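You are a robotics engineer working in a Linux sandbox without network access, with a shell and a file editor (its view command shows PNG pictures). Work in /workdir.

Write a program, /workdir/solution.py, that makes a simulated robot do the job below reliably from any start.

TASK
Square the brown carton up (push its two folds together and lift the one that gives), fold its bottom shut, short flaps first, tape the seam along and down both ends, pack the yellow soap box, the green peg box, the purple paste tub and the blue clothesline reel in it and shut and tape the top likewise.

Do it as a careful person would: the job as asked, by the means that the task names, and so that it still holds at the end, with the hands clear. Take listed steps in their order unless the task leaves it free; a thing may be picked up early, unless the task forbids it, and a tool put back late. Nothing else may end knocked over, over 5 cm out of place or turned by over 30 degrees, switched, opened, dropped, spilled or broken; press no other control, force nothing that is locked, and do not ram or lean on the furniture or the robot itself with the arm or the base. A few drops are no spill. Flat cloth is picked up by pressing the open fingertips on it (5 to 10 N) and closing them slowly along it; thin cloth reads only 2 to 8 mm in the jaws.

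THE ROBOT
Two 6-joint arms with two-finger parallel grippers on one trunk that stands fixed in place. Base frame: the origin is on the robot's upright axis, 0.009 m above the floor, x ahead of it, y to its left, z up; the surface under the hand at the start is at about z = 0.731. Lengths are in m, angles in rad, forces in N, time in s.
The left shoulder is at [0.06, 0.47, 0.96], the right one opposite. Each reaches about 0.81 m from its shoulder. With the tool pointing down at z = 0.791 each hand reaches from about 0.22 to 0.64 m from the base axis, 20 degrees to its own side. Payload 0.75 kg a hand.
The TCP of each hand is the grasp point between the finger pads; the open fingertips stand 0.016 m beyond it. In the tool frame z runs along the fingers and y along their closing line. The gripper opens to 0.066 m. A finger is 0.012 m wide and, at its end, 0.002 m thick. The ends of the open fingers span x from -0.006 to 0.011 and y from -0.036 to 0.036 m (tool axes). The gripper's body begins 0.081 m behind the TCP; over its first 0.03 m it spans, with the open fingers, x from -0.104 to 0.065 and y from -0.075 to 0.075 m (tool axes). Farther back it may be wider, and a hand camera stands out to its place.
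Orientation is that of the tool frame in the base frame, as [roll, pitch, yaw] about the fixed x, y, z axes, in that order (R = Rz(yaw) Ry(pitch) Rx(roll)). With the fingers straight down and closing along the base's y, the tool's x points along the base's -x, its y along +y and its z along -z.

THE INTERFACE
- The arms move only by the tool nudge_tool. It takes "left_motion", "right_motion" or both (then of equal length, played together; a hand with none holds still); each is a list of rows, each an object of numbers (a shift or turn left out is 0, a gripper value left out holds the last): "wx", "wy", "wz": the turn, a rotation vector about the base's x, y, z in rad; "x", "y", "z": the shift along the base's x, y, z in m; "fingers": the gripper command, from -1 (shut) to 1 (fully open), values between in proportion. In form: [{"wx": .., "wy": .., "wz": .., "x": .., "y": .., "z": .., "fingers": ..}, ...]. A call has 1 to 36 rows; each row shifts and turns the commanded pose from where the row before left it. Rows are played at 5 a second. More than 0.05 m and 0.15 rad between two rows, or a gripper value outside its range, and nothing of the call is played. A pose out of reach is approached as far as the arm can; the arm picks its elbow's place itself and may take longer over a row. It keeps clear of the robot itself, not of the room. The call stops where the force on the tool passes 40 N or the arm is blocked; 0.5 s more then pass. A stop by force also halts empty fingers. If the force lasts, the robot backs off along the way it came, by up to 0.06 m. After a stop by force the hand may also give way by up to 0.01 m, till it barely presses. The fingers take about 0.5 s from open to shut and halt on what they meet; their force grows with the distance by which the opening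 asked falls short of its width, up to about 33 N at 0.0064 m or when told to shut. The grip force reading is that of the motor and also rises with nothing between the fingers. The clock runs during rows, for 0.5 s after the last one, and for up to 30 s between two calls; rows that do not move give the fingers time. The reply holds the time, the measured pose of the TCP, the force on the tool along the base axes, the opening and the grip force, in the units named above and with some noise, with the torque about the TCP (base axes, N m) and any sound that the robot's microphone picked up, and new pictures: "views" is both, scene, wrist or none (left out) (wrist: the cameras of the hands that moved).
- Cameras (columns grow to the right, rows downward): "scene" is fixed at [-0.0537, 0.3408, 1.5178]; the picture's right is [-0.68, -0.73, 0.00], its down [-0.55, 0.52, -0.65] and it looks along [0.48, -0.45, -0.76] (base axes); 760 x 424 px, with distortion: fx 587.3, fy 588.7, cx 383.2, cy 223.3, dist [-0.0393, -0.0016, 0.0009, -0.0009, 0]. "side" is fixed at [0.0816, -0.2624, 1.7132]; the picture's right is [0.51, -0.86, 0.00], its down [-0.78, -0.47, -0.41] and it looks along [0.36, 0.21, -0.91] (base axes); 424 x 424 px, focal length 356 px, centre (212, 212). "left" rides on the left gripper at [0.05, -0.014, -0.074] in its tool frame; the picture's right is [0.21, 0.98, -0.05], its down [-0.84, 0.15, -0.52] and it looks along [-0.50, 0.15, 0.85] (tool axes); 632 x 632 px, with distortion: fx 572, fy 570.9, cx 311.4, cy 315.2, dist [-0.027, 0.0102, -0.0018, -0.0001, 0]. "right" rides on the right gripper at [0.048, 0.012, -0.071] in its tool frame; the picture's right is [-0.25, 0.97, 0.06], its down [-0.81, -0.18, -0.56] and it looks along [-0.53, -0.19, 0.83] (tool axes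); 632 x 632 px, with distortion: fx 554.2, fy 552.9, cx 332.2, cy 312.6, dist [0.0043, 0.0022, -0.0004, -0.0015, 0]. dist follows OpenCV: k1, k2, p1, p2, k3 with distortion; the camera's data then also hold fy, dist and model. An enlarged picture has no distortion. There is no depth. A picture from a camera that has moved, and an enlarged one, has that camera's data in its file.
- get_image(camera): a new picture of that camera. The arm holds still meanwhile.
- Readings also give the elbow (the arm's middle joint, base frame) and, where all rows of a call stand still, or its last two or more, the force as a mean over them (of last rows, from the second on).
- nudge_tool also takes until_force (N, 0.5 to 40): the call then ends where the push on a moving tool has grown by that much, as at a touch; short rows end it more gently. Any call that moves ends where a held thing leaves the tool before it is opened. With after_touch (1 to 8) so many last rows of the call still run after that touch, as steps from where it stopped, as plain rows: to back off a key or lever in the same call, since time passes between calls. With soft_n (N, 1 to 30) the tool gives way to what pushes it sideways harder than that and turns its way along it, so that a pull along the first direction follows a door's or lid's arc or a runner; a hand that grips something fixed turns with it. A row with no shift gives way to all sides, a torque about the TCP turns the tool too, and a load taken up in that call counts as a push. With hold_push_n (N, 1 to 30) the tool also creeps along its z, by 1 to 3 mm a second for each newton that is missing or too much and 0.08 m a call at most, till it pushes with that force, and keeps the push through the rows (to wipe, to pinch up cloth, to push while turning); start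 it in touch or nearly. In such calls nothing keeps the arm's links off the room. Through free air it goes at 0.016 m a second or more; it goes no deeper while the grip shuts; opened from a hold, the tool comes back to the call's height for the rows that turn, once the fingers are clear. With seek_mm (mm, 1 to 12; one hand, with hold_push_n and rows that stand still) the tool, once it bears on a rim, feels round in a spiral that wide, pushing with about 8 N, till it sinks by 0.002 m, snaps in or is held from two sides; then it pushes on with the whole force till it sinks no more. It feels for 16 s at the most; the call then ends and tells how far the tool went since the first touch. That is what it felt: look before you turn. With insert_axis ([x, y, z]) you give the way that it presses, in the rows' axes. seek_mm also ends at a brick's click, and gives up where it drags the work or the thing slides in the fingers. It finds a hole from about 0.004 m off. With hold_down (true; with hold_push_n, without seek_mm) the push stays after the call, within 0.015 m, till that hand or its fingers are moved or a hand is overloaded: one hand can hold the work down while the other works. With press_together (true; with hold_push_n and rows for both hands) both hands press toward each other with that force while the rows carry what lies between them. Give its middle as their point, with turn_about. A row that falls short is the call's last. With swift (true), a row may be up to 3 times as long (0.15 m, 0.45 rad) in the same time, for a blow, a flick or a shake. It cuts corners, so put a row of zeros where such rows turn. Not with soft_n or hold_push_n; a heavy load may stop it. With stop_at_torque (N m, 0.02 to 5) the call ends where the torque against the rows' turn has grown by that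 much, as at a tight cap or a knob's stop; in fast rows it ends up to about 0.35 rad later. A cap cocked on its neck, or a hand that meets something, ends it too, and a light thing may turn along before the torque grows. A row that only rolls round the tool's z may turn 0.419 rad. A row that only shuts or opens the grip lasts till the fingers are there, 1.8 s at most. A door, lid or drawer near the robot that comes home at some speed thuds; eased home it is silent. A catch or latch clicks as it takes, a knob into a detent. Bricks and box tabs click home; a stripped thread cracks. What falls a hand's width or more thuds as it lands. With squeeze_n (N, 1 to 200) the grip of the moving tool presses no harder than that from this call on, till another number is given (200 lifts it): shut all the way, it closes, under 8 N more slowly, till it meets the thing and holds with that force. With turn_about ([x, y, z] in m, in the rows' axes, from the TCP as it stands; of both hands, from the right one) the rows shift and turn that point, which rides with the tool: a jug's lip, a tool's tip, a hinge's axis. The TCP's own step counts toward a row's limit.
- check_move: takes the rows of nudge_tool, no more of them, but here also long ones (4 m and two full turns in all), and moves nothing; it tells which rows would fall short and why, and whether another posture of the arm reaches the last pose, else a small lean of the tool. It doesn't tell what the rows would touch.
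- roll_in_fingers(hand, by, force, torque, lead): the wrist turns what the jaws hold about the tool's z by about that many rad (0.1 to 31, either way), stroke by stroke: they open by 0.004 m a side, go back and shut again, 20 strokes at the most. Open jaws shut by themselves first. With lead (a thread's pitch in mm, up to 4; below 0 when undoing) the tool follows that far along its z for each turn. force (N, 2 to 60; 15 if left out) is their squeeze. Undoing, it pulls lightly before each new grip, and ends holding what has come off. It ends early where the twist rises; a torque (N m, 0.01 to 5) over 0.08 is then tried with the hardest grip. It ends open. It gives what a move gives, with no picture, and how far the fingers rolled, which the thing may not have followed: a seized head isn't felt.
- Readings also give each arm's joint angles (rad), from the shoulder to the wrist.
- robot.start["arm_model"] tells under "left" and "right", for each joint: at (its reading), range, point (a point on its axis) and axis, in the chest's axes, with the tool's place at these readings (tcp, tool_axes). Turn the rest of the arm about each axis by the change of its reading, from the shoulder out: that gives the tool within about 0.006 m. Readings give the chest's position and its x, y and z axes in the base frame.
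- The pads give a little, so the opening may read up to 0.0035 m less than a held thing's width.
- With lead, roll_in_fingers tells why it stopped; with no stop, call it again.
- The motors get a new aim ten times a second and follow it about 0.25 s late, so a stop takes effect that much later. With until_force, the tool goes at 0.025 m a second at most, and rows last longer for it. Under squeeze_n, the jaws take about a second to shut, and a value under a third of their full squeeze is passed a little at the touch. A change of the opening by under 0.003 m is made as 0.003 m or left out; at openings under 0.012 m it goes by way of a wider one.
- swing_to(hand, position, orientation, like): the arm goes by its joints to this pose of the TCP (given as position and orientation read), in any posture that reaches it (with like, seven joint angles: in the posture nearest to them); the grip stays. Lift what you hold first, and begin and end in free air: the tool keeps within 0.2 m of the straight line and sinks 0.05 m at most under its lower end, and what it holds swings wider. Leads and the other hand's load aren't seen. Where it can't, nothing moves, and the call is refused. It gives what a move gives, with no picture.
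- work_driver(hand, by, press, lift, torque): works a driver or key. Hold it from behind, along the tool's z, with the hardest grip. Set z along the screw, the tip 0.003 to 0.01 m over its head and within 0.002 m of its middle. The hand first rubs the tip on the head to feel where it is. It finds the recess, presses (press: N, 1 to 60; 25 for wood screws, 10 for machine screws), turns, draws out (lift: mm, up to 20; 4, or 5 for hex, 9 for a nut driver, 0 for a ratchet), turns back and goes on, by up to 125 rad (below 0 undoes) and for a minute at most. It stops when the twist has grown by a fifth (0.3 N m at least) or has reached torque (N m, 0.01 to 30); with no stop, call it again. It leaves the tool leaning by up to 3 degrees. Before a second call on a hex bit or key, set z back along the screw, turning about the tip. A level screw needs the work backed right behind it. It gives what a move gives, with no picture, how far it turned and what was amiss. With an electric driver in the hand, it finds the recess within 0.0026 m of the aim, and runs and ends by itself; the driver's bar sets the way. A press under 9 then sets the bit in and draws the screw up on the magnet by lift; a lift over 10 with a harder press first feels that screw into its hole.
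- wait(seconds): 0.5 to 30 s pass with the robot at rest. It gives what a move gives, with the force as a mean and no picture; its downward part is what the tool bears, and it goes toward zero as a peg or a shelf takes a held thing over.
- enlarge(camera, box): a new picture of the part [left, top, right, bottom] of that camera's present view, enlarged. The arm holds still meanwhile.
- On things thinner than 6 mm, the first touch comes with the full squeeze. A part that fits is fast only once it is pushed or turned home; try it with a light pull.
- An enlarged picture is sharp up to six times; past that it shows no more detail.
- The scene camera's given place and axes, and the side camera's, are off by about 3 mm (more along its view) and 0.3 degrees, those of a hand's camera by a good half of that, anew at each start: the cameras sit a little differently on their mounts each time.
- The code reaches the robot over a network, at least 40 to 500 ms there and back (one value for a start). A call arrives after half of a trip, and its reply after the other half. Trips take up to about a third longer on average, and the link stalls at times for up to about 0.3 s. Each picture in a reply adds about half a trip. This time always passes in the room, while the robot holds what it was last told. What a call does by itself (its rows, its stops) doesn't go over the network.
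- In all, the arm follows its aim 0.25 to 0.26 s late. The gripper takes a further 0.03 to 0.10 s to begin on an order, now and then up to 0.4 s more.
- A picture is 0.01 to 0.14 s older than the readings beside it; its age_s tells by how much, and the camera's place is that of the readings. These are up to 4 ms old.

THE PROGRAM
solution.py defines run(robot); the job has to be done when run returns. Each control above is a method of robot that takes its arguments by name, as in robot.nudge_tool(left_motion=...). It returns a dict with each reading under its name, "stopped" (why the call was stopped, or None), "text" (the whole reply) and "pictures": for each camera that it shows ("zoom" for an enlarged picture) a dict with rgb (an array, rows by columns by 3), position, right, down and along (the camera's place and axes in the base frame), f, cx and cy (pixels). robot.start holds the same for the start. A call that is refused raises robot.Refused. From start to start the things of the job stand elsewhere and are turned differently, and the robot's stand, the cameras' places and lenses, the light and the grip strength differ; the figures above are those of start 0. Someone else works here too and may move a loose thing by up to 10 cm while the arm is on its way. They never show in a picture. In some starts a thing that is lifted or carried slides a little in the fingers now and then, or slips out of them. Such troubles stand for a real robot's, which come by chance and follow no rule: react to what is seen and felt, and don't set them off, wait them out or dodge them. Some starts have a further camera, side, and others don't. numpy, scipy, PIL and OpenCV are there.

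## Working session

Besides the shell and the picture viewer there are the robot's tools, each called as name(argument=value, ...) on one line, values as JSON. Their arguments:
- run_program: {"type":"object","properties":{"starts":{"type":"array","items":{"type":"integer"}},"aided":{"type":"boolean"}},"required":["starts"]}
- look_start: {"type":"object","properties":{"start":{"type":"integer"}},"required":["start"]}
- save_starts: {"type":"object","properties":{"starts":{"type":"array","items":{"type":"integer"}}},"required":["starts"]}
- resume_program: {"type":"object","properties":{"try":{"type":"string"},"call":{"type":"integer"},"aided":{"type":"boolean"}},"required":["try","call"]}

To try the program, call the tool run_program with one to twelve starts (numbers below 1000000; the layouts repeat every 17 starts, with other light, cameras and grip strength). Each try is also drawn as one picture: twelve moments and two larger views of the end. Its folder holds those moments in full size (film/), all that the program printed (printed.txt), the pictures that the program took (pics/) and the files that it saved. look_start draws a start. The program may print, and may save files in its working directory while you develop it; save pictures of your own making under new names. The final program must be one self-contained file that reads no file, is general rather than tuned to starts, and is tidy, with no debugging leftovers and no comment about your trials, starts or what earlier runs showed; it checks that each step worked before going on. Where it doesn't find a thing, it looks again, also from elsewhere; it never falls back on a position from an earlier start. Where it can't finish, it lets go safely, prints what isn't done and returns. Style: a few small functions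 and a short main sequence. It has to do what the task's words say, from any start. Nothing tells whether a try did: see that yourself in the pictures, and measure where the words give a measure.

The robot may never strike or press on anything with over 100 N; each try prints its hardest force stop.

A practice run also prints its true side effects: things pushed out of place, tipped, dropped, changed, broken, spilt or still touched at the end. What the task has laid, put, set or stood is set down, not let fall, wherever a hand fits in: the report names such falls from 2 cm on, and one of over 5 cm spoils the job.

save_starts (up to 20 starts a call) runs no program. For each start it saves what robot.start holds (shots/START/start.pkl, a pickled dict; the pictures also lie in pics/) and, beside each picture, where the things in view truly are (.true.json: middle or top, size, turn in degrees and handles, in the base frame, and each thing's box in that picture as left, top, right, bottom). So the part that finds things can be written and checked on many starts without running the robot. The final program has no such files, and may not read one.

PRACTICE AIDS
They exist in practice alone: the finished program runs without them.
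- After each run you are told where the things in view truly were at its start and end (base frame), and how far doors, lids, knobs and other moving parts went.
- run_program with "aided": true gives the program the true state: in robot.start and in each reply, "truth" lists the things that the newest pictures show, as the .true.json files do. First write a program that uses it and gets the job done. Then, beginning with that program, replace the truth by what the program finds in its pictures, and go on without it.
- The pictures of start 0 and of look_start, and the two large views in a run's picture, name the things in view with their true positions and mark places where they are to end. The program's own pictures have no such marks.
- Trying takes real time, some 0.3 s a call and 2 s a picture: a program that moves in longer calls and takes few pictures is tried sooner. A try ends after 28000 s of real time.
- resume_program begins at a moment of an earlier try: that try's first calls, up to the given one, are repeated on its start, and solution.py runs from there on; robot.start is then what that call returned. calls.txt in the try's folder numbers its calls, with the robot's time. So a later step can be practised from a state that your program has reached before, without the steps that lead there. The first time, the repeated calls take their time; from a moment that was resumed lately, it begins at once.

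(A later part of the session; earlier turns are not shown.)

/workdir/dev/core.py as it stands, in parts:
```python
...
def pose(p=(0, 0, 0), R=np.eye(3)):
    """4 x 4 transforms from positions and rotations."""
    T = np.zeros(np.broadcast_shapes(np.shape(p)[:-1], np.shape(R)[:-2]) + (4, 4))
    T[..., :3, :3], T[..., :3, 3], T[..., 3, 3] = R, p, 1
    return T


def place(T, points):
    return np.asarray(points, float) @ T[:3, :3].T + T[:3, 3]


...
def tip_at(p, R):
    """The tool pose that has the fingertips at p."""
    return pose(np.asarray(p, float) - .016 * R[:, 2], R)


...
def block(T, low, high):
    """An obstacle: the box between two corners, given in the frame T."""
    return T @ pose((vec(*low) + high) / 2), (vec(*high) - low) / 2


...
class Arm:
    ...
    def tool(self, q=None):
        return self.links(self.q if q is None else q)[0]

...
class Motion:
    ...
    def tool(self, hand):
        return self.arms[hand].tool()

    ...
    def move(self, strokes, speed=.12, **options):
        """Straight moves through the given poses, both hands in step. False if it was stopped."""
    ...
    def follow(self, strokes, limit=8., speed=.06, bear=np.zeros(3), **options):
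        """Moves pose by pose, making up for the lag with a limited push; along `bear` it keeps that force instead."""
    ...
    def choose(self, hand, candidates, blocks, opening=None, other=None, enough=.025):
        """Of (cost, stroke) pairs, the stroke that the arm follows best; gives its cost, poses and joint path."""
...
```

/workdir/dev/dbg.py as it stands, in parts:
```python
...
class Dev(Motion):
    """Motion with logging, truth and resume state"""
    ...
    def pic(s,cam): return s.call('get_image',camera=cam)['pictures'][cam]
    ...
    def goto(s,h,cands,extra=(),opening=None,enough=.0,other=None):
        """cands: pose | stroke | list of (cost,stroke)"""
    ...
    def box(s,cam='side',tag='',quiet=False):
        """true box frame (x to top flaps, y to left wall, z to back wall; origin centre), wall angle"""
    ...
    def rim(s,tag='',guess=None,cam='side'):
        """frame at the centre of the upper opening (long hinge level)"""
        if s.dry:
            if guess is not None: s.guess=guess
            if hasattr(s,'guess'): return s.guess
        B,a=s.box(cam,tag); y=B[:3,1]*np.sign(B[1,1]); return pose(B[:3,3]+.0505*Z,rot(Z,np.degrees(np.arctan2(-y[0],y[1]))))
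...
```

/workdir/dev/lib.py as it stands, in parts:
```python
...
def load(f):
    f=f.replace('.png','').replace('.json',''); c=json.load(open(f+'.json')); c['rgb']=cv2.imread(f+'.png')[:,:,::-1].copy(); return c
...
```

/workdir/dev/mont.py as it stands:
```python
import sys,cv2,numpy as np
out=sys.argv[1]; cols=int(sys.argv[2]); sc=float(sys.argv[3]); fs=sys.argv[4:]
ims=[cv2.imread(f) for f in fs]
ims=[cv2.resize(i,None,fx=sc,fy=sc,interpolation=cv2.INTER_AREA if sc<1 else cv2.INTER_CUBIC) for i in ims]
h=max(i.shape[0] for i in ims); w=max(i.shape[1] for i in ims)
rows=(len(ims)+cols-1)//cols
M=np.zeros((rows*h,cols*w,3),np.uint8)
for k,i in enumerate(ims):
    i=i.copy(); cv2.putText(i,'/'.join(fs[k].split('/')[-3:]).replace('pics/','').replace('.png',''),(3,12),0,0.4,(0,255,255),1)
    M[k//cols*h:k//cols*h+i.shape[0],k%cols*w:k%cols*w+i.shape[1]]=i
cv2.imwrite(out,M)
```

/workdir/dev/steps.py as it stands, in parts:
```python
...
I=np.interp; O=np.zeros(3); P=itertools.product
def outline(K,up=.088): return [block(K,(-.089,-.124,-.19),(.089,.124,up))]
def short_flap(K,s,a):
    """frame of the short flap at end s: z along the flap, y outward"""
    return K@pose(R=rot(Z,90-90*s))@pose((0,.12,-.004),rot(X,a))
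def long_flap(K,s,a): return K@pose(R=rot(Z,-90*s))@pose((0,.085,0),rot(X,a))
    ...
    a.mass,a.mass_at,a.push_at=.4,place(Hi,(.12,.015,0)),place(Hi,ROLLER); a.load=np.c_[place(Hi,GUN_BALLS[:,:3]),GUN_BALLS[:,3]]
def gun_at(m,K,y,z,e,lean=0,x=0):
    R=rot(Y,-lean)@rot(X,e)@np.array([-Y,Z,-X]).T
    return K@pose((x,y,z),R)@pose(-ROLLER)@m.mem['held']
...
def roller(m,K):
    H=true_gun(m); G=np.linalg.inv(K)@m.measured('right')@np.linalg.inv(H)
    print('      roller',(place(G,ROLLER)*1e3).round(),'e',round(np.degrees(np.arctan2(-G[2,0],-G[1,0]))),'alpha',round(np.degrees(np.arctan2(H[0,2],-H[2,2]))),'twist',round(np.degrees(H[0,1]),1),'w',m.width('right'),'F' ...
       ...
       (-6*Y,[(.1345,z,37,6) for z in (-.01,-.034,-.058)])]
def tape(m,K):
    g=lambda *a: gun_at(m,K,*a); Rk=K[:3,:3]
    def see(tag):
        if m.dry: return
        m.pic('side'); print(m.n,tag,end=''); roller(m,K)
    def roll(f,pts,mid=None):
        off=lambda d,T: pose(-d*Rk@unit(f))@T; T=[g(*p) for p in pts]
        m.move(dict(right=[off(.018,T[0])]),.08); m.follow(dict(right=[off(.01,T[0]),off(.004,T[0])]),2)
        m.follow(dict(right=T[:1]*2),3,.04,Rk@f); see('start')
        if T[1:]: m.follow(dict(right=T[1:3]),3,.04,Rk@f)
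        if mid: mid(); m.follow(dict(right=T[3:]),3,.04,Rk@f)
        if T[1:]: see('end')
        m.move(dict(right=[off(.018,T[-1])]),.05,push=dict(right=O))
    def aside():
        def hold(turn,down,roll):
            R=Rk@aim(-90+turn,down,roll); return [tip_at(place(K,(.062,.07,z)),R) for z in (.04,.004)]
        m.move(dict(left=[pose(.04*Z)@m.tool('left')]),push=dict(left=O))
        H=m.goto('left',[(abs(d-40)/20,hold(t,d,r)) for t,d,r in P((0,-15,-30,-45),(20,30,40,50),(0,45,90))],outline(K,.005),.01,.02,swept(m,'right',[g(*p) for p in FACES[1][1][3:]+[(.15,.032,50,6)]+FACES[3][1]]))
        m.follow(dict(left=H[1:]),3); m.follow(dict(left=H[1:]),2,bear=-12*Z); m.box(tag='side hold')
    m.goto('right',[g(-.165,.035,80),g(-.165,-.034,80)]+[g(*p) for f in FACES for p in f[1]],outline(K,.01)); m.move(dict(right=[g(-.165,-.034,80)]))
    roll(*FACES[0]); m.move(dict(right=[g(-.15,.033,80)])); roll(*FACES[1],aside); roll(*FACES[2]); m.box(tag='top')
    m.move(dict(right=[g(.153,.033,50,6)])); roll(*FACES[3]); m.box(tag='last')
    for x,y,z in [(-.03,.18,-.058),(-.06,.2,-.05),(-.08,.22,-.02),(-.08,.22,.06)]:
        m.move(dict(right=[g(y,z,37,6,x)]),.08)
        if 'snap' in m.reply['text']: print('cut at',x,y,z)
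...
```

```bash
cd /workdir
cat > dev/lay.py <<'E'
import glob,json,pickle
from core import *
def truth(n):
    T={}
    for f in glob.glob(f'/workdir/shots/{n}/pics/*.true.json'):
        t=json.load(open(f))
        for x in (t if isinstance(t,list) else t['things']): T[x.get('name','carton leaflet')]=x
    return T
if __name__=='__main__':
  for n in range(17):
    T=truth(n); c=T.get('brown carton'); g=T.get('red tape gun'); b=T.get('goods board'); l=T.get('carton leaflet')
    d=lambda p,s:np.hypot(p[0]-.06,p[1]-.47*s)
    f=lambda t:(f"({t['centre'][0]:.2f},{t['centre'][1]:.2f},{t['yaw']:.0f})" if t else '-')
    print(n,'C',f(c),'G',f(g),'B',f(b),'L',f(l),' '.join(f"{k.split()[1][:3]}{d(T[k]['centre'],1):.2f}/{d(T[k]['centre'],-1):.2f}" for k in('yellow soap box','green peg box','purple paste tub','blue clothesline reel') if k in T))
E
cd dev && python3 lay.py
```

```text
0 C (0.30,-0.13,-88) G - B (0.49,0.12,100) L (0.68,-0.29,-95) soa0.63/0.80 peg0.54/0.76 pas0.52/0.64 clo0.45/0.70
1 C (0.46,-0.07,-94) G - B (0.55,0.22,-96) L - soa0.48/0.80 peg0.55/0.83 pas0.66/0.85 clo0.64/0.93
2 C (0.43,-0.16,-88) G - B (0.46,0.16,-80) L - soa0.43/0.70 peg0.51/0.72 pas0.53/0.82 clo0.58/0.76
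3 C (0.41,-0.12,-92) G - B - L - soa0.64/0.84 peg0.55/0.82 pas0.44/0.82 clo0.51/0.73
4 C (0.42,-0.10,-49) G - B (0.37,0.23,131) L (0.72,0.05,-50) soa0.37/0.76 peg0.45/0.85 pas0.41/0.67 clo0.34/0.70
5 C (0.43,-0.09,-92) G - B (0.55,0.21,-85) L - soa0.47/0.79 peg0.56/0.84 pas0.60/0.93 clo0.67/0.87
6 C (0.41,0.00,-94) G - B (0.60,0.23,73) L (0.71,-0.16,-92) soa0.68/0.91 peg0.59/0.90 pas0.53/0.80 clo0.49/0.89
7 C (0.45,-0.16,-79) G - B - L - soa0.52/0.72 peg0.61/0.77 pas0.66/0.86 clo0.71/0.81
8 C (0.36,-0.05,-83) G - B (0.44,0.23,84) L (0.71,0.03,-84) soa0.45/0.78 peg0.51/0.82 pas0.41/0.71 clo0.33/0.83
9 C (0.38,-0.17,-106) G - B (0.41,0.09,82) L (0.67,-0.29,-97) soa0.59/0.72 peg0.51/0.66 pas0.41/0.70 clo0.49/0.60
10 C (0.37,-0.13,-88) G - B (0.39,0.12,-82) L - soa0.43/0.62 peg0.46/0.68 pas0.55/0.71 clo0.48/0.75
11 C (0.41,-0.24,-103) G - B - L - soa0.69/0.68 peg0.63/0.62 pas0.61/0.54 clo0.53/0.63
12 C (0.31,-0.28,-88) G (0.26,-0.66,5) B - L (0.60,-0.42,-89) soa0.52/0.53 peg0.56/0.58 pas0.59/0.67 clo0.65/0.60
13 C (0.33,-0.09,-82) G - B (0.41,0.15,-78) L (0.67,-0.16,-84) soa0.44/0.64 peg0.49/0.70 pas0.50/0.79 clo0.55/0.73
14 C (0.42,-0.09,-76) G - B (0.51,0.20,-69) L - soa0.50/0.81 peg0.47/0.74 pas0.60/0.82 clo0.55/0.88
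15 C (0.38,-0.16,-93) G - B (0.36,0.12,-68) L - soa0.45/0.59 peg0.46/0.67 pas0.55/0.69 clo0.45/0.73
16 C (0.34,-0.13,-80) G - B (0.44,0.17,84) L (0.72,-0.18,-99) soa0.58/0.78 peg0.48/0.76 pas0.45/0.66 clo0.39/0.76
```

```bash
cd /workdir && cat > dev/grid.py <<'E'
from steps import *
import sys
class M(Motion):
    def __init__(s):
        s.arms={h:Arm(h) for h in HANDS}; s.mem={}
        for a in s.arms.values(): a.q=vec(-.7*a.side,.3,1.3,0,1.4,0)
m=M(); zt=.74
room=[block(np.eye(4),(0,-1.2,zt-.2),(1.5,1.2,zt)),block(np.eye(4),(-.3,-.62,.5),(.178,.62,.835))]
held=pose((.044,0,-.005),rot(Y,-35.5)@aim(0,90)); m.mem['held']=held
def fam(K):
    F={}
    for h in HANDS:
        s=m.arms[h].side
        def short(turn,roll,steep):
            out=[]
            for a,off in [(0,.035),(0,.003),(40,.003),(96,.003),(40,.03)]:
                R=K[:3,:3]@aim(-90*s+turn,min(steep,28+.7*a),roll)
                out.append(tip_at(place(short_flap(K,s,a),(.038*s,off,.064))+R[:,1]*np.sign(R[2,1])*.02,R))
            return out
        F['s' if s<0 else 'S']=h,[(abs(t)/20,short(t,r,35)) for t,r in P((0,-15,15),(90,-90))]
        def pinch(down,roll):
            T=pose(R=rot(Z,90))@tip_at((0,.097,.072-down*.0002),aim(-90,down,roll)); out=pose(-.05*Z)
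            return [long_flap(K,s,0)@T@out]+[long_flap(K,s,a)@T for a in (0,40,80,50)]+[long_flap(K,s,50)@T@out]
        F['p' if s<0 else 'P']=h,[(abs(d-10)/10,pinch(d,r)) for d,r in P((-10,0,10,20),(0,180))]
    def cr(tilt):
        R=rot(Y,-25)@rot(X,-tilt)@aim(90,90,90)
        return [K@tip_at((.024,-(.122+y),z-.004),R) for y,z in [(0,.1),(-.013,-.038)]]
    F['c']='right',[(abs(t-5)/5,cr(t)) for t in (5,15,-5)]
    F['H']='left',[(abs(t)/10+abs(d-40)/10,[tip_at(place(K,(0,.07,z)),K[:3,:3]@aim(-90+t,d,0)) for z in (.1,.006)]) for t,d in P((0,-15,15,-30),(25,33,40,50))]
    g=lambda *a: gun_at(m,K,*a)
    F['t']='right',[(0,[g(-.165,.035,80),g(-.165,-.034,80),g(-.11,.0145,80),g(.11,.0145,86)])]
    F['w']='right',[(0,[g(.11,.0145,86),g(.153,.033,60,6),g(.153,-.01,40,6),g(.1345,-.058,40,6)])]
    return F
def ev(x,y,yaw):
    worst=(0,'.')
    for hgt in (.1875,.103):
        for k,(h,c) in fam(pose((x,y,zt+hgt),rot(Z,yaw))).items():
            cost=m.choose(h,c,room,.02,None,.01)[0]
            if cost>worst[0]: worst=(cost,k+("'" if hgt<.15 else ' '))
            if cost==np.inf: return ' '+worst[1]+'XX'
    return ' '+worst[1]+f'{min(99,worst[0]*10):2.0f}'
if __name__=='__main__':
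  ys=np.arange(-.11,-.275,-.02)
  for x in map(float,sys.argv[1:]):
    print('x',x,' y',ys.round(2))
    for yaw in (5,15,25,35): print(f'{yaw:3d}',''.join(ev(x,y,yaw) for y in ys),flush=True)
E
cd dev && (python3 grid.py .31 .35 > /tmp/g1 & python3 grid.py .39 .43 .47 > /tmp/g2; wait; cat /tmp/g1 /tmp/g2)
```

```text
x 0.31  y [-0.11 -0.13 -0.15 -0.17 -0.19 -0.21 -0.23 -0.25 -0.27]
  5  w XX w XX w XX w XX w XX w XX w XX w 14 S 11
 15  w XX w XX w XX w XX w XX P'18 P'18 t 26 t XX
 25  w XX w XX w XX P'42 P'42 t XX t XX t XX t XX
 35  P'74 t XX t XX t XX t XX t XX p XX p XX p XX
x 0.35  y [-0.11 -0.13 -0.15 -0.17 -0.19 -0.21 -0.23 -0.25 -0.27]
  5  w XX w XX w XX w XX w XX w XX w XX w 18 S'68
 15  w XX w XX w XX w XX w XX w 11 t'20 t XX t XX
 25  w XX w XX P'23 t'31 t XX t XX t XX t XX t XX
 35  t XX t XX t XX t XX t XX p XX p XX p XX p XX
x 0.39  y [-0.11 -0.13 -0.15 -0.17 -0.19 -0.21 -0.23 -0.25 -0.27]
  5  w XX w XX w XX w XX w XX w XX w XX w XX S XX
 15  w XX w XX w XX w XX w XX t'20 t'32 t XX S XX
 25  w XX w XX t'31 t XX t XX t XX t XX t XX p XX
 35  t XX t XX t XX t XX p XX p XX p XX p XX p XX
x 0.43  y [-0.11 -0.13 -0.15 -0.17 -0.19 -0.21 -0.23 -0.25 -0.27]
  5  w XX w XX w XX w XX w XX w XX S XX S XX S XX
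 15  w XX w XX w XX w XX w XX t'29 t XX S XX S XX
 25  w XX w XX t XX t XX t XX t XX t XX p XX S XX
 35  t XX t XX t XX p XX p XX p XX p XX p XX S XX
x 0.47  y [-0.11 -0.13 -0.15 -0.17 -0.19 -0.21 -0.23 -0.25 -0.27]
  5  w XX w XX w XX w XX w XX S XX S XX S XX S XX
 15  w XX w XX w XX w XX w XX w XX S XX S XX S XX
 25  w XX t XX t XX t XX t XX t XX S XX S XX S XX
 35  s XX s XX s XX s XX s XX s XX s XX S XX S XX
```

```bash
cd /workdir && ls runs/018_start5/pics | head -30; ls runs/002*/pics runs/003*/pics | head -40; ls runs/059_start5/pics | tail -4
```

```text
000_left.json
000_left.png
000_right.json
000_right.png
000_scene.json
000_scene.png
000_side.json
000_side.png
006_scene.json
006_scene.png
007_side.json
007_side.png
008_zoom.json
008_zoom.png
009_zoom.json
009_zoom.png
010_zoom.json
010_zoom.png
011_zoom.json
011_zoom.png
012_zoom.json
012_zoom.png
013_zoom.json
013_zoom.png
016_left.json
016_left.png
018_left.json
018_left.png
021_left.json
021_left.png
runs/002_start0/pics:
000_left.json
000_left.png
000_right.json
000_right.png
000_scene.json
000_scene.png
000_side.json
000_side.png
001_left.json
001_left.png
001_right.json
001_right.png
001_scene.json
001_scene.png
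002_zoom.json
002_zoom.png
003_zoom.json
003_zoom.png
004_zoom.json
004_zoom.png
005_right.json
005_right.png
005_scene.json
005_scene.png

runs/003_start0/pics:
000_left.json
000_left.png
000_right.json
000_right.png
000_scene.json
000_scene.png
000_side.json
000_side.png
002_right.json
002_right.png
003_right.json
003_right.png
005_right.json
291_zoom.json
291_zoom.png
292_zoom.json
292_zoom.png
```

```bash
cd /workdir && python3 dev/mont.py pics/a.png 2 1 runs/018_start5/pics/008_zoom.png runs/018_start5/pics/009_zoom.png runs/059_start5/pics/291_zoom.png runs/059_start5/pics/292_zoom.png; python3 -c "
from PIL import Image; print(Image.open('/workdir/pics/a.png').size)"
```

```text
(1520, 848)
```

View /workdir/pics/a.png

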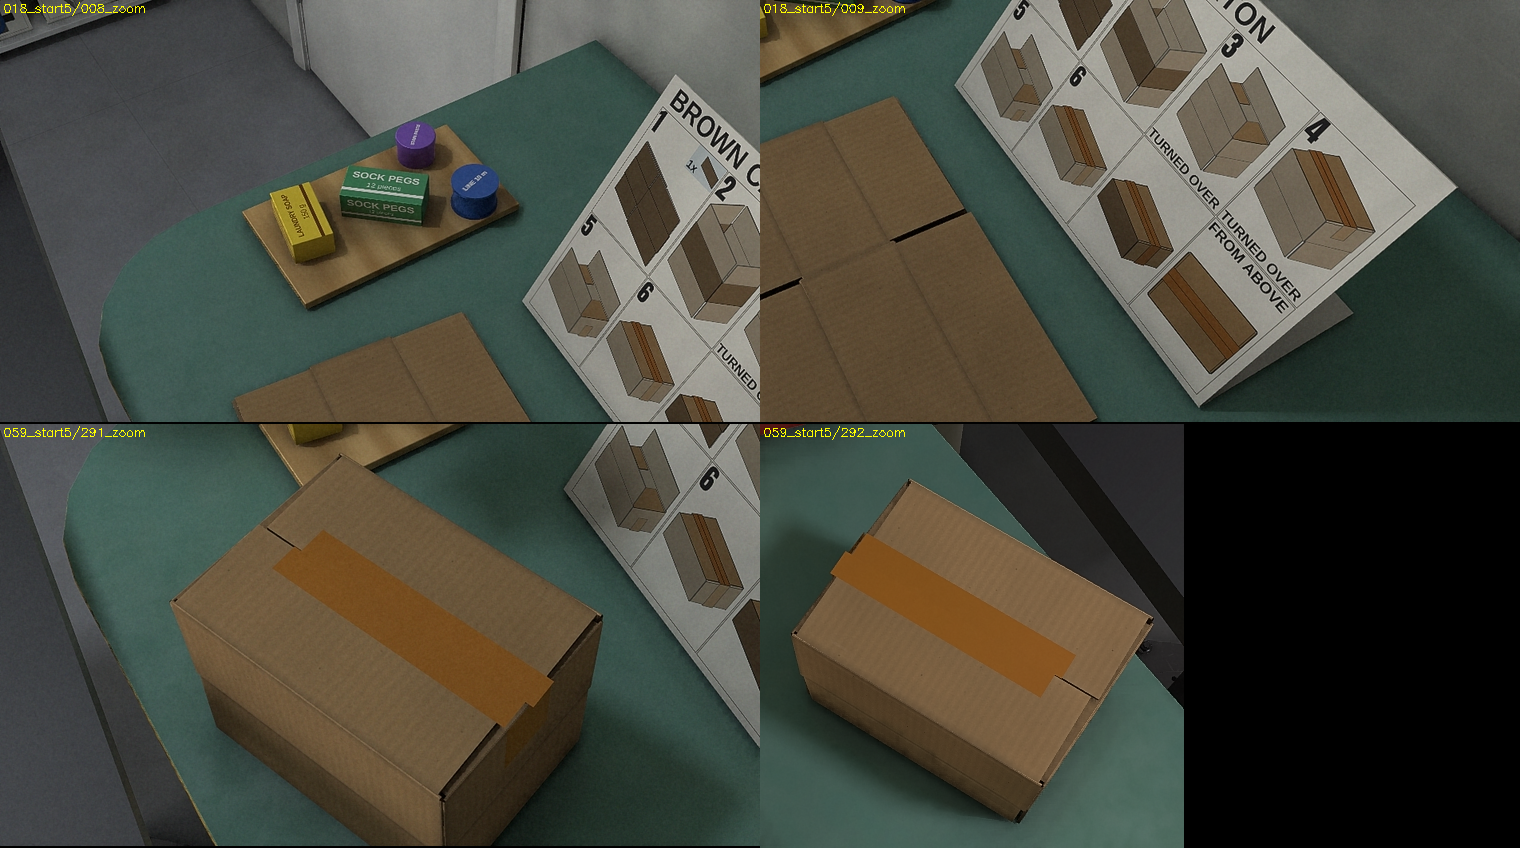

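```bash
cd /workdir
python3 - <<'E'
s=open('/workdir/dev/steps.py').read()
s=s.replace('''def gun_at(m,K,y,z,e,lean=0,x=0):
    R=rot(Y,-lean)''','''def gun_at(m,K,y,z,e,swing=0,x=0,lean=0):
    R=rot(Z,swing)@rot(Y,-lean)''')
a=s.index('FACES='); b=s.index('def tape(')
s=s[:a]+'''FACES=[(8*Y,[(-.1345,z,72,-6) for z in (-.026,-.012,.002)]),
       (-5*Z,[(y,.0145,I(y,(-.11,.08),(74,90)),0) for y in np.linspace(-.112,.122,7)]),
       (-5*Z,[(.11,.0145,86,0)]),
       (-6*Y,[(.1345,z,39,8) for z in (-.012,-.034,-.056)])]
'''+s[b:]
s=s.replace("[g(-.165,.035,80),g(-.165,-.034,80)]","[g(-.165,.035,72,-6),g(-.165,-.026,72,-6)]").replace("[g(-.165,-.034,80)]","[g(-.165,-.026,72,-6)]").replace("g(-.15,.033,80)","g(-.15,.033,72,-3)").replace("g(.153,.033,50,6)","g(.153,.033,60,8)").replace("(.15,.032,50,6)","(.153,.033,60,8)")
s=s.replace("[(-.03,.18,-.058),(-.06,.2,-.05),(-.08,.22,-.02),(-.08,.22,.06)]","[(-.03,.165,-.056),(-.06,.175,-.05),(-.1,.185,-.04),(-.1,.17,.04)]").replace("g(y,z,37,6,x)","g(y,z,39,8,x)")
open('/workdir/dev/steps.py','w').write(s)
s=open('/workdir/dev/grid.py').read()
a=s.index("    F['t']"); b=s.index("    return F")
s=s[:a]+'''    F['t']='right',[(abs(w)/6,[g(-.16,.035,72,w),g(-.16,-.026,72,w),g(-.11,.0145,74,w),g(.08,.0145,90)]) for w in (0,-4,-8)]
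    F['w']='right',[(w/6,[g(.11,.0145,86),g(.153,.033,60,w),g(.153,-.01,39,w),g(.1345,-.058,39,w)]) for w in (0,4,8)]
'''+s[b:]
open('/workdir/dev/grid.py','w').write(s)
E
dev/d 5 062 170; cd dev && (python3 grid.py .31 .35 > /tmp/g1 & python3 grid.py .39 .43 .47 > /tmp/g2; wait; cat /tmp/g1 /tmp/g2)
```

```text
   goto right cand [0] cost 6.73 [-0.02 -0.02  2.48  2.36 -0.12 -2.23] [-0.02 -0.19  2.4   2.89 -0.35 -2.77] gap 0.01
   goto right cand [0] cost 0.17 [ 0.72 -0.25  1.82  2.41 -0.84  0.55] [ 1.54  0.79  0.91  1.94 -1.46  0.67] gap 0.112
   goto left cand [42] cost 0.06 [-0.74  0.8   0.84 -0.85  1.26  1.39] [-0.74  0.82  0.92 -0.88  1.19  1.47] gap 0.021
   goto right cand [0] cost 6.5 [-0.01  0.03  2.52  1.33 -0.1  -1.19] [-0.01  0.37  2.53  0.25 -0.38 -0.1 ] gap -0.007
[ 0.367 -0.486  0.771] [ 0.367 -0.486  0.771]
   goto left cand [0] cost 0.14 [-1.01  0.66  2.15  0.17 -1.24  1.52] [-0.99  0.37  2.06  0.44 -0.44 -1.88] gap 0.01
   goto right cand [0] cost 0.1 [-0.03  0.88  1.56  1.23  1.85 -0.91] [-0.02  0.61  1.6   0.97  1.59  2.4 ] gap 0.027
x 0.31  y [-0.11 -0.13 -0.15 -0.17 -0.19 -0.21 -0.23 -0.25 -0.27]
  5  w XX w XX w XX w XX w XX w XX w 30 w 14 S 11
 15  w XX w XX w XX w XX w 27 P'18 P'18 P'18 c'21
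 25  w XX w XX P'42 P'42 P'42 P'42 P'42 P'42 P'42
 35  P'74 P'74 P'74 P'74 P'74 P'74 p XX p XX p XX
x 0.35  y [-0.11 -0.13 -0.15 -0.17 -0.19 -0.21 -0.23 -0.25 -0.27]
  5  w XX w XX w XX w XX w XX w XX w 34 w 15 S'68
 15  w XX w XX w XX w XX w 27 w 14 S' 8 S'16 S'29
 25  w XX w 36 P'23 P'23 P'23 P'23 P'23 P'23 p 29
 35  P'47 P'47 P'47 P'47 P'47 p XX p XX p XX p XX
x 0.39  y [-0.11 -0.13 -0.15 -0.17 -0.19 -0.21 -0.23 -0.25 -0.27]
  5  w XX w XX w XX w XX w XX w XX w XX S'53 S XX
 15  w XX w XX w XX w XX w 30 w 14 w  8 S'17 S XX
 25  w XX w 35 w 16 H'10 H'10 p 17 p 24 p 39 p XX
 35  p 18 p 24 p 30 p 38 p XX p XX p XX p XX p XX
x 0.43  y [-0.11 -0.13 -0.15 -0.17 -0.19 -0.21 -0.23 -0.25 -0.27]
  5  w XX w XX w XX w XX w XX w XX S XX S XX S XX
 15  w XX w XX w XX w XX w 35 w 16 S'29 S XX S XX
 25  w XX w XX w 19 p 13 p 20 p 26 p 37 p XX S XX
 35  p'35 p 32 p 39 p XX p XX p XX p XX p XX S XX
x 0.47  y [-0.11 -0.13 -0.15 -0.17 -0.19 -0.21 -0.23 -0.25 -0.27]
  5  w XX w XX w XX w XX w XX S XX S XX S XX S XX
 15  w XX w XX w XX w XX w XX S'68 S XX S XX S XX
 25  w XX w XX w 24 p'23 p 27 p 34 S XX S XX S XX
 35  s XX s XX s XX s XX s XX s XX s XX S XX S XX
```

resume_program(try="062_start5", call=170, aided=true)

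```text
start 5: the program ran to its end; ended at 638 s after 106 calls; force stops 1, the hardest at 42 N; side effects: none; picture: runs/063_start5/film.png
truly, at the start (base frame, m): brown carton middle [0.429, -0.085, 0.744], turned -92.0 degrees; yellow soap box middle [0.455, 0.213, 0.772], turned 85.0 degrees; brown carton inside top [0.385, -0.084, 0.831], turned -92.0 degrees; green peg box middle [0.558, 0.206, 0.774], turned -37.0 degrees; purple paste tub middle [0.629, 0.265, 0.774], turned 51.0 degrees; blue clothesline reel middle [0.656, 0.163, 0.774], turned 21.0 degrees; goods board middle [0.553, 0.207, 0.749], turned -85.0 degrees; brown carton left bottom flap middle [0.341, -0.047, 0.751], turned to 0.0 degrees (shut 90.0, open 0.0); brown carton front bottom flap middle [0.336, -0.082, 0.744], turned to 0.0 degrees (shut 90.0, open 0.0); brown carton back bottom flap middle [0.329, -0.252, 0.754], turned to 0.0 degrees (shut 90.0, open 0.0); brown carton left wall middle [0.431, -0.05, 0.751], turned to 2.0 degrees (shut 90.0, open 0.0); brown carton right bottom flap middle [0.332, -0.287, 0.747], turned to -0.0 degrees (shut 90.0, open 0.0); brown carton back wall middle [0.423, -0.255, 0.754], turned to 178.0 degrees (shut 90.0, open 0.0); brown carton left top flap middle [0.52, -0.054, 0.751], turned to 0.0 degrees (shut 90.0, open 0.0); brown carton front top flap middle [0.523, -0.089, 0.744], turned to 0.0 degrees (shut 90.0, open 0.0); brown carton back top flap middle [0.517, -0.259, 0.754], turned to 0.0 degrees (shut 90.0, open 0.0)
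truly, at the end (base frame, m): brown carton middle [0.465, -0.134, 0.795], turned -70.0 degrees; yellow soap box middle [0.455, 0.213, 0.772], turned 85.0 degrees; brown carton inside top [0.383, -0.163, 0.75], turned -70.0 degrees; green peg box middle [0.558, 0.206, 0.774], turned -37.0 degrees; purple paste tub middle [0.629, 0.265, 0.774], turned 51.0 degrees; blue clothesline reel middle [0.656, 0.163, 0.774], turned 21.0 degrees; brown carton right top flap middle [0.425, -0.28, 0.885], turned to 1.3 degrees (shut 90.0, open 0.0); brown carton left top flap middle [0.345, -0.058, 0.884], turned to 9.0 degrees (shut 90.0, open 0.0); brown carton right wall middle [0.425, -0.281, 0.795], turned to 87.7 degrees (shut 90.0, open 0.0); brown carton left wall middle [0.343, -0.052, 0.795], turned to 87.7 degrees (shut 90.0, open 0.0); brown carton right bottom flap middle [0.409, -0.241, 0.748], turned to 90.3 degrees (shut 90.0, open 0.0); brown carton front top flap middle [0.465, -0.134, 0.889], turned to -0.1 degrees (shut 90.0, open 0.0); brown carton back top flap middle [0.304, -0.199, 0.889], turned to 0.2 degrees (shut 90.0, open 0.0); brown carton left bottom flap middle [0.359, -0.092, 0.748], turned to 89.9 degrees (shut 90.0, open 0.0); brown carton back wall middle [0.304, -0.199, 0.795], turned to 92.3 degrees (shut 90.0, open 0.0); brown carton back bottom flap middle [0.344, -0.184, 0.744], turned to 90.2 degrees (shut 90.0, open 0.0)
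truly, parts that move: brown carton left bottom flap turns from 90 (shut) to 0 (open) degrees: 0 at the start, 0 to 101.9 on the way, 89.9 at the end; brown carton front bottom flap turns from 90 (shut) to 0 (open) degrees: 0 at the start, -0.4 to 90.3 on the way, 90.2 at the end; brown carton back bottom flap turns from 90 (shut) to 0 (open) degrees: 0 at the start, 0 to 90.3 on the way, 90.2 at the end; brown carton left wall turns from 90 (shut) to 0 (open) degrees: 2 at the start, 2 to 89.1 on the way, 87.7 at the end; brown carton right bottom flap turns from 90 (shut) to 0 (open) degrees: -0 at the start, -0 to 155 on the way, 90.3 at the end; brown carton back wall turns from 90 (shut) to 0 (open) degrees: 178 at the start, 90.9 to 178 on the way, 92.3 at the end; brown carton left top flap turns from 90 (shut) to 0 (open) degrees: 0 at the start, 0 to 23.3 on the way, 9 at the end; brown carton front top flap turns from 90 (shut) to 0 (open) degrees: 0 at the start, -0.1 to 2.2 on the way, -0.1 at the end
-149   30] P[0 0 0]
[189] heard: rip
191 start      roller [  -3. -137.  -29.] e 67 alpha 37 twist 7.4 w 0.0227 F [-5. -8. -6.]
[193] heard: rip
194 end      roller [  -4. -135.   -4.] e 66 alpha 37 twist 7.6 w 0.023 F [ 1. -5. -7.]
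[195] heard: snap
202 start      roller [   6. -131.    9.] e 70 alpha 40 twist 3.4 w 0.0218 F [ 0. -1. -1.]
[203] heard: rip
[204] heard: rip
   211 side hold a 87.7 [ 380 -146  879] yaw23 tilt0 B: f90 b90 l90 r94 T: b0 l-0 | l[60 70 10] P[  0   0 -12] r[ 16 -30 208] P[ 1  3 -5]
[212] heard: rip
[213] heard: rip
[214] heard: rip
[215] heard: rip
216 end      roller [ -5. 111.  14.] e 88 alpha 36 twist 2.3 w 0.0218 F [-4. -5. -2.]
[221] heard: rip
223 start      roller [-6. 95. 14.] e 83 alpha 36 twist 2.5 w 0.0218 F [-3. -4. -1.]
   225 top a 87.7 [ 380 -146  879] yaw23 tilt0 B: f90 b90 l90 r94 T: b0 l-0 | l[60 70 10] P[  0   0 -12] r[ 16  91 217] P[0 0 0]
232 start      roller [-18. 137. -36.] e 45 alpha 31 twist -7.3 w 0.0221 F [ 5. 15. -3.]
[233] heard: snap, rip, snap
235 end      roller [-25. 130. -80.] e 48 alpha 31 twist -9.7 w 0.023 F [ 5. 16. -0.]
   237 last a 87.7 [ 388 -152  879] yaw27 tilt0 B: f90 b90 l90 r94 T: b0 l-0 | l[59 76 11] P[  0   0 -12] r[ 10 282  92] P[0 0 0]
[ 0.367 -0.486  0.771] [ 0.37  -0.49   0.771]
   254 taped a 87.7 [ 388 -153  879] yaw27 tilt0 B: f90 b90 l90 r94 T: l-0 r-0 | l[175 190 107] P[0 0 0] r[-135 -316  -78] P[0 0 0]
   262 at a 87.7 [ 388 -154  879] yaw27 tilt0 B: f90 b90 l90 r94 T: f0 l-0 r-0 | l[  2 123 -51] P[ 0  1 -2] r[  -2 -122  -53] P[1 0 0]
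   265 up a 87.7 [ 389 -156  952] yaw27 tilt1 B: f90 b90 l90 r94 T: f0 l-0 r-0 | l[  2 123 -50] P[  0 -10   0] r[  -2 -122  -54] P[ 0 10  0]
   267 90 a 87.7 [ 390 -154  946] yaw24 tilt90 B: f90 b90 l90 r92 T: f0 l-0 r-0 | l[  0 124 -44] P[  0 -10   0] r[   0 -122  -46] P[ 0 10  0]
   269 180 a 87.7 [ 385 -159  950] yaw20 tilt3 B: f90 b90 l90 r91 T: f0 l-0 r-0 | l[  2 124 -41] P[  0 -10   0] r[  10 -122  -49] P[ 0 10  0]
   271 low a 87.7 [ 379 -158  795] yaw20 tilt0 B: f90 l90 r90 T: f-0 b0 l23 r5 | l[ 10 118  11] P[  0 -10   0] r[  16 -126   -6] P[ 0 10  0]
[272] stopped in row 5 (left hand): the force on the tool passed its limit at 42 N (the readings are from after the stop)
   273 down a 87.7 [ 384 -166  795] yaw20 tilt0 B: f90 b90 l90 r90 T: f-0 l12 r1 | l[ 12 124   5] P[0 0 0] r[  17 -127  -19] P[0 0 0]
   276 free a 87.7 [ 384 -167  795] yaw20 tilt0 B: b90 l90 r90 T: f-0 b0 l9 r1 | l[ -1 166  49] P[0 0 0] r[  12 -141   51] P[0 0 0]
```

```bash
cd /workdir && dev/m 2 1 '25[0-9]_zoom.png'
```

```text
ls: cannot access '25[0-9]_zoom.png': No such file or directory
Traceback (most recent call last):
  File "/workdir/dev/mont.py", line 5, in <module>
    h=max(i.shape[0] for i in ims); w=max(i.shape[1] for i in ims)
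ValueError: max() iterable argument is empty
```

View /workdir/pics/a.png

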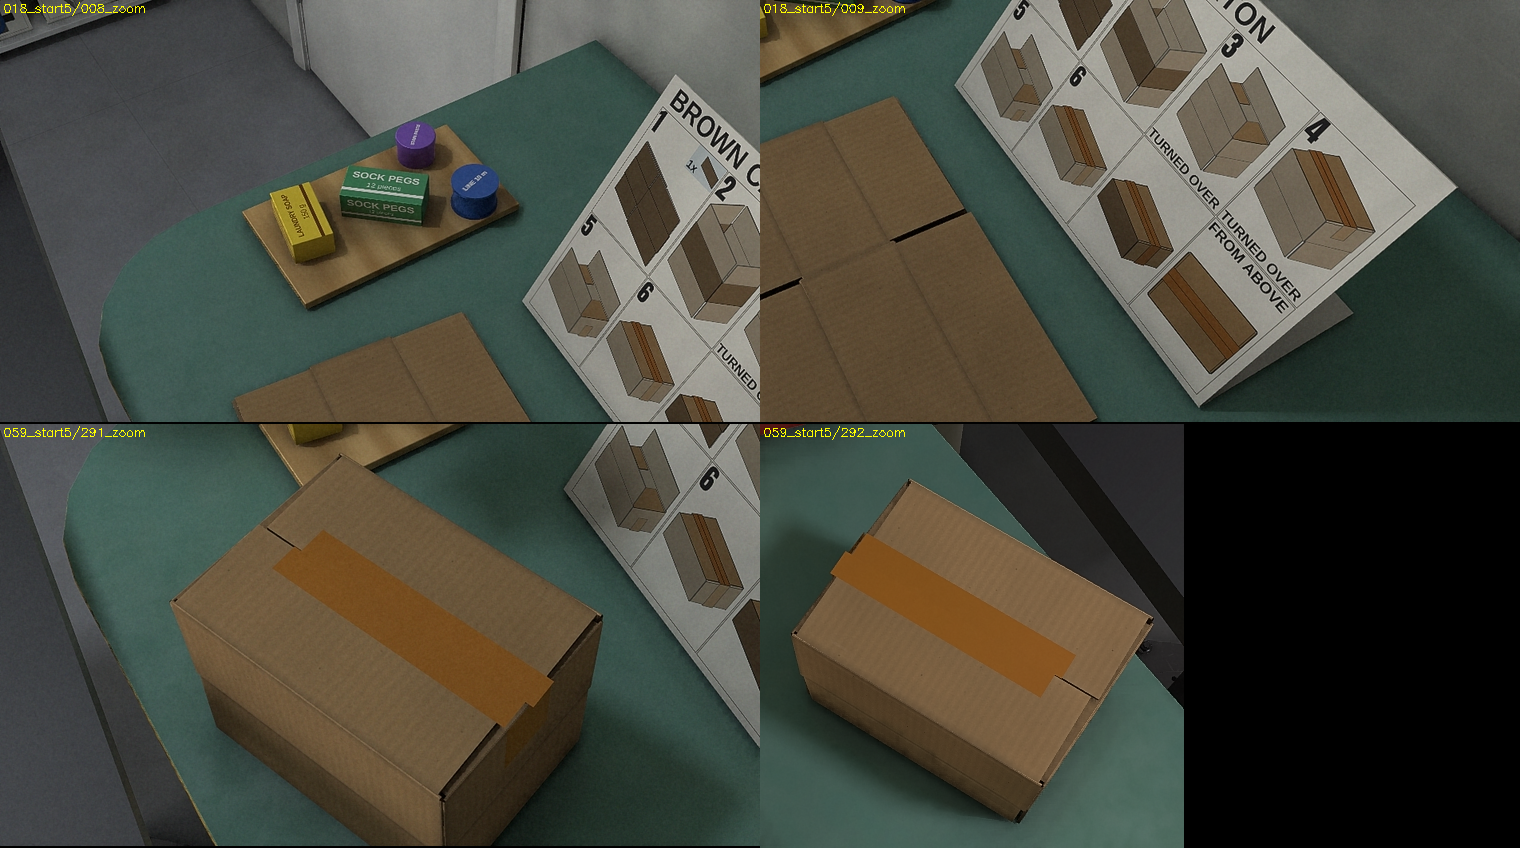

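```bash
cd /workdir && sed -i 's#^python3 /workdir/dev/mont.py#rm -f /workdir/pics/a.png; python3 /workdir/dev/mont.py#' dev/m && ls runs/063_start5/pics/*.png | xargs -n1 basename | tr '\n' ' '; dev/m 2 1 '*_zoom.png'
```

```text
205_side.png 206_side.png 208_side.png 227_side.png 230_side.png 239_side.png 248_side.png 254_side.png 261_side.png 263_side.png 270_side.png 273_side.png 275_side.png 290_side.png 291_zoom.png 292_zoom.png 293_side.png 302_side.png 305_side.png 307_side.png 309_side.png 312_side.png 314_side.png 317_side.png 
```

View /workdir/pics/a.png

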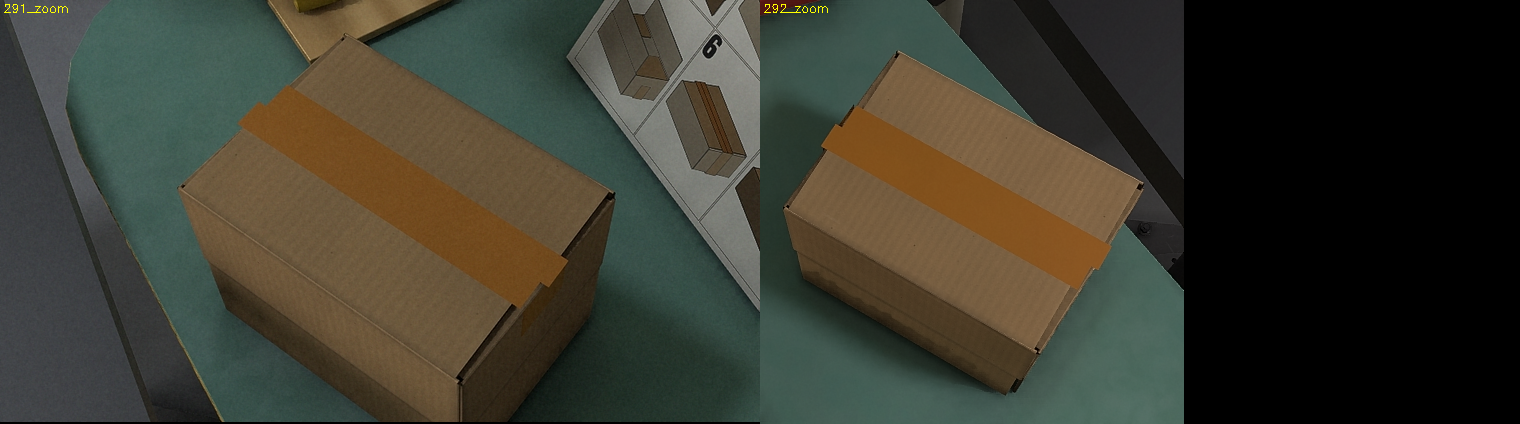

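```bash
cd /workdir
ls runs/05[5-9]*/pics/*right.png | grep -v 000_ | tr '\n' ' '; python3 dev/mont.py pics/a.png 3 .7 $(ls runs/05[5-8]*/pics/*right.png | grep -v 000_ | sed -n '3,8p')
```

```text
runs/055_start5/pics/210_right.png runs/055_start5/pics/213_right.png runs/056_start5/pics/210_right.png runs/056_start5/pics/213_right.png 
```

View /workdir/pics/a.png

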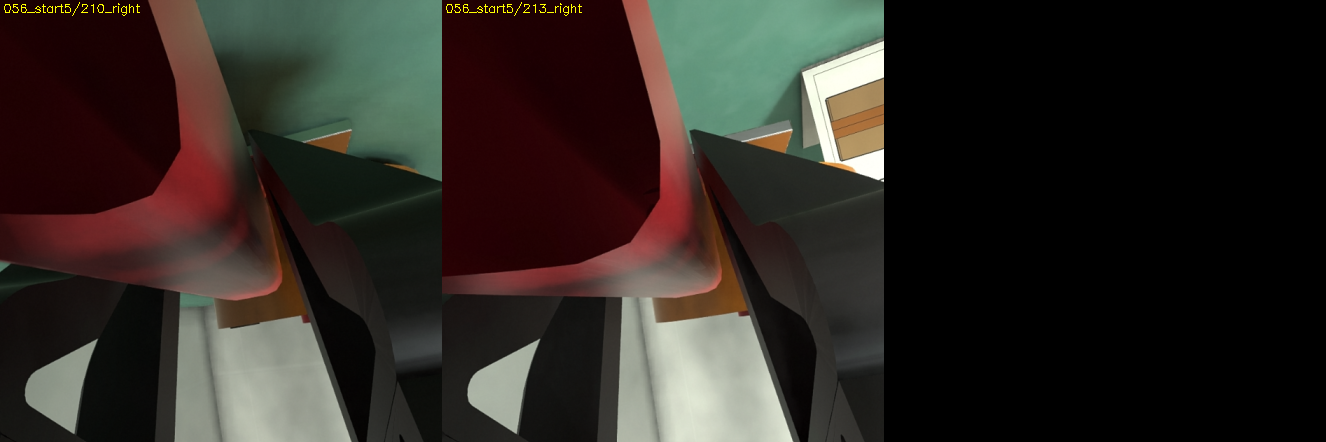

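```bash
cd /workdir && cat > solution.py <<'E'
import sys; sys.path.insert(0,'/workdir/dev')
from steps import *
def run(robot):
    m=Dev(robot,('063',217))
    K=m.rim('free',guess=pose((.379,-.146,.9295),rot(Z,23)))
    g=lambda *a: gun_at(m,K,*a)
    def see(tag):
        if m.dry: return
        m.pic('side'); print(tag,end=''); roller(m,K)
    m.move(dict(right=[g(.145,.033,60,8),g(.15,.0,35,8)])); m.follow(dict(right=[g(.148,-.002,35,8)]),2); see('hover')
    for y in (.14,.134,.128,.122,.116): m.move(dict(right=[g(y,-.002,35,8)]),.04); see(y)
    for z in (-.012,-.022,-.032,-.042,-.052): m.move(dict(right=[g(.116,z,35,8)]),.04); see(z)
    for x,y,z in [(0,.14,-.05),(-.02,.16,-.05),(-.06,.175,-.05),(-.1,.185,-.04),(-.1,.17,.06)]:
        m.move(dict(right=[g(y,z,37,8,x)]),.08)
    m.box()
    m.move(dict(right=[g(-.05,.08,80)]))
    m.move(dict(left=[pose((0,0,.05))@m.tool('left')]),push=dict(left=O))
    m.goto('left',K@pose((0,.24,-.02),aim(-90,0)),outline(K,.01),.066); m.pic('left')
E
dev/d 5 063 217; sed -n '216,219p' runs/063_start5/calls.txt | cut -c1-100
```

```text
DRY right [ 1.19  0.03  1.5   2.38 -0.98  1.01]
[[ 1.44  0.47  0.95  2.15 -1.37  0.65]
 [ 1.56  0.97  0.43  1.91   nan  0.35]]
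  File "/workdir/dev/dry.py", line 37, in <module>
    runpy.run_path('/workdir/solution.py')['run'](Fake(int(sys.argv[1]),sys.argv[2:] or None))
  File "/workdir/solution.py", line 10, in run
    raise Failed('a pose is out of reach')
core.Failed: a pose is out of reach
216 537.2 s get_image
217 538.8 s nudge_tool
218 539.7 s nudge_tool
219 540.6 s nudge_tool
```

```bash
cd /workdir && sed -i 's/,35,8)/,38,10)/g; s/,37,8,x)/,38,10,x)/; s/(-.1,.17,.06)/(-.11,.16,.05)/' solution.py && dev/d 5 063 217
```

```text
   goto left cand [0] cost 0.13 [-0.96  0.46  2.44  0.21 -1.34 -0.05] [-0.96  0.46  2.44  0.21 -1.34 -0.05] gap 0.04
```

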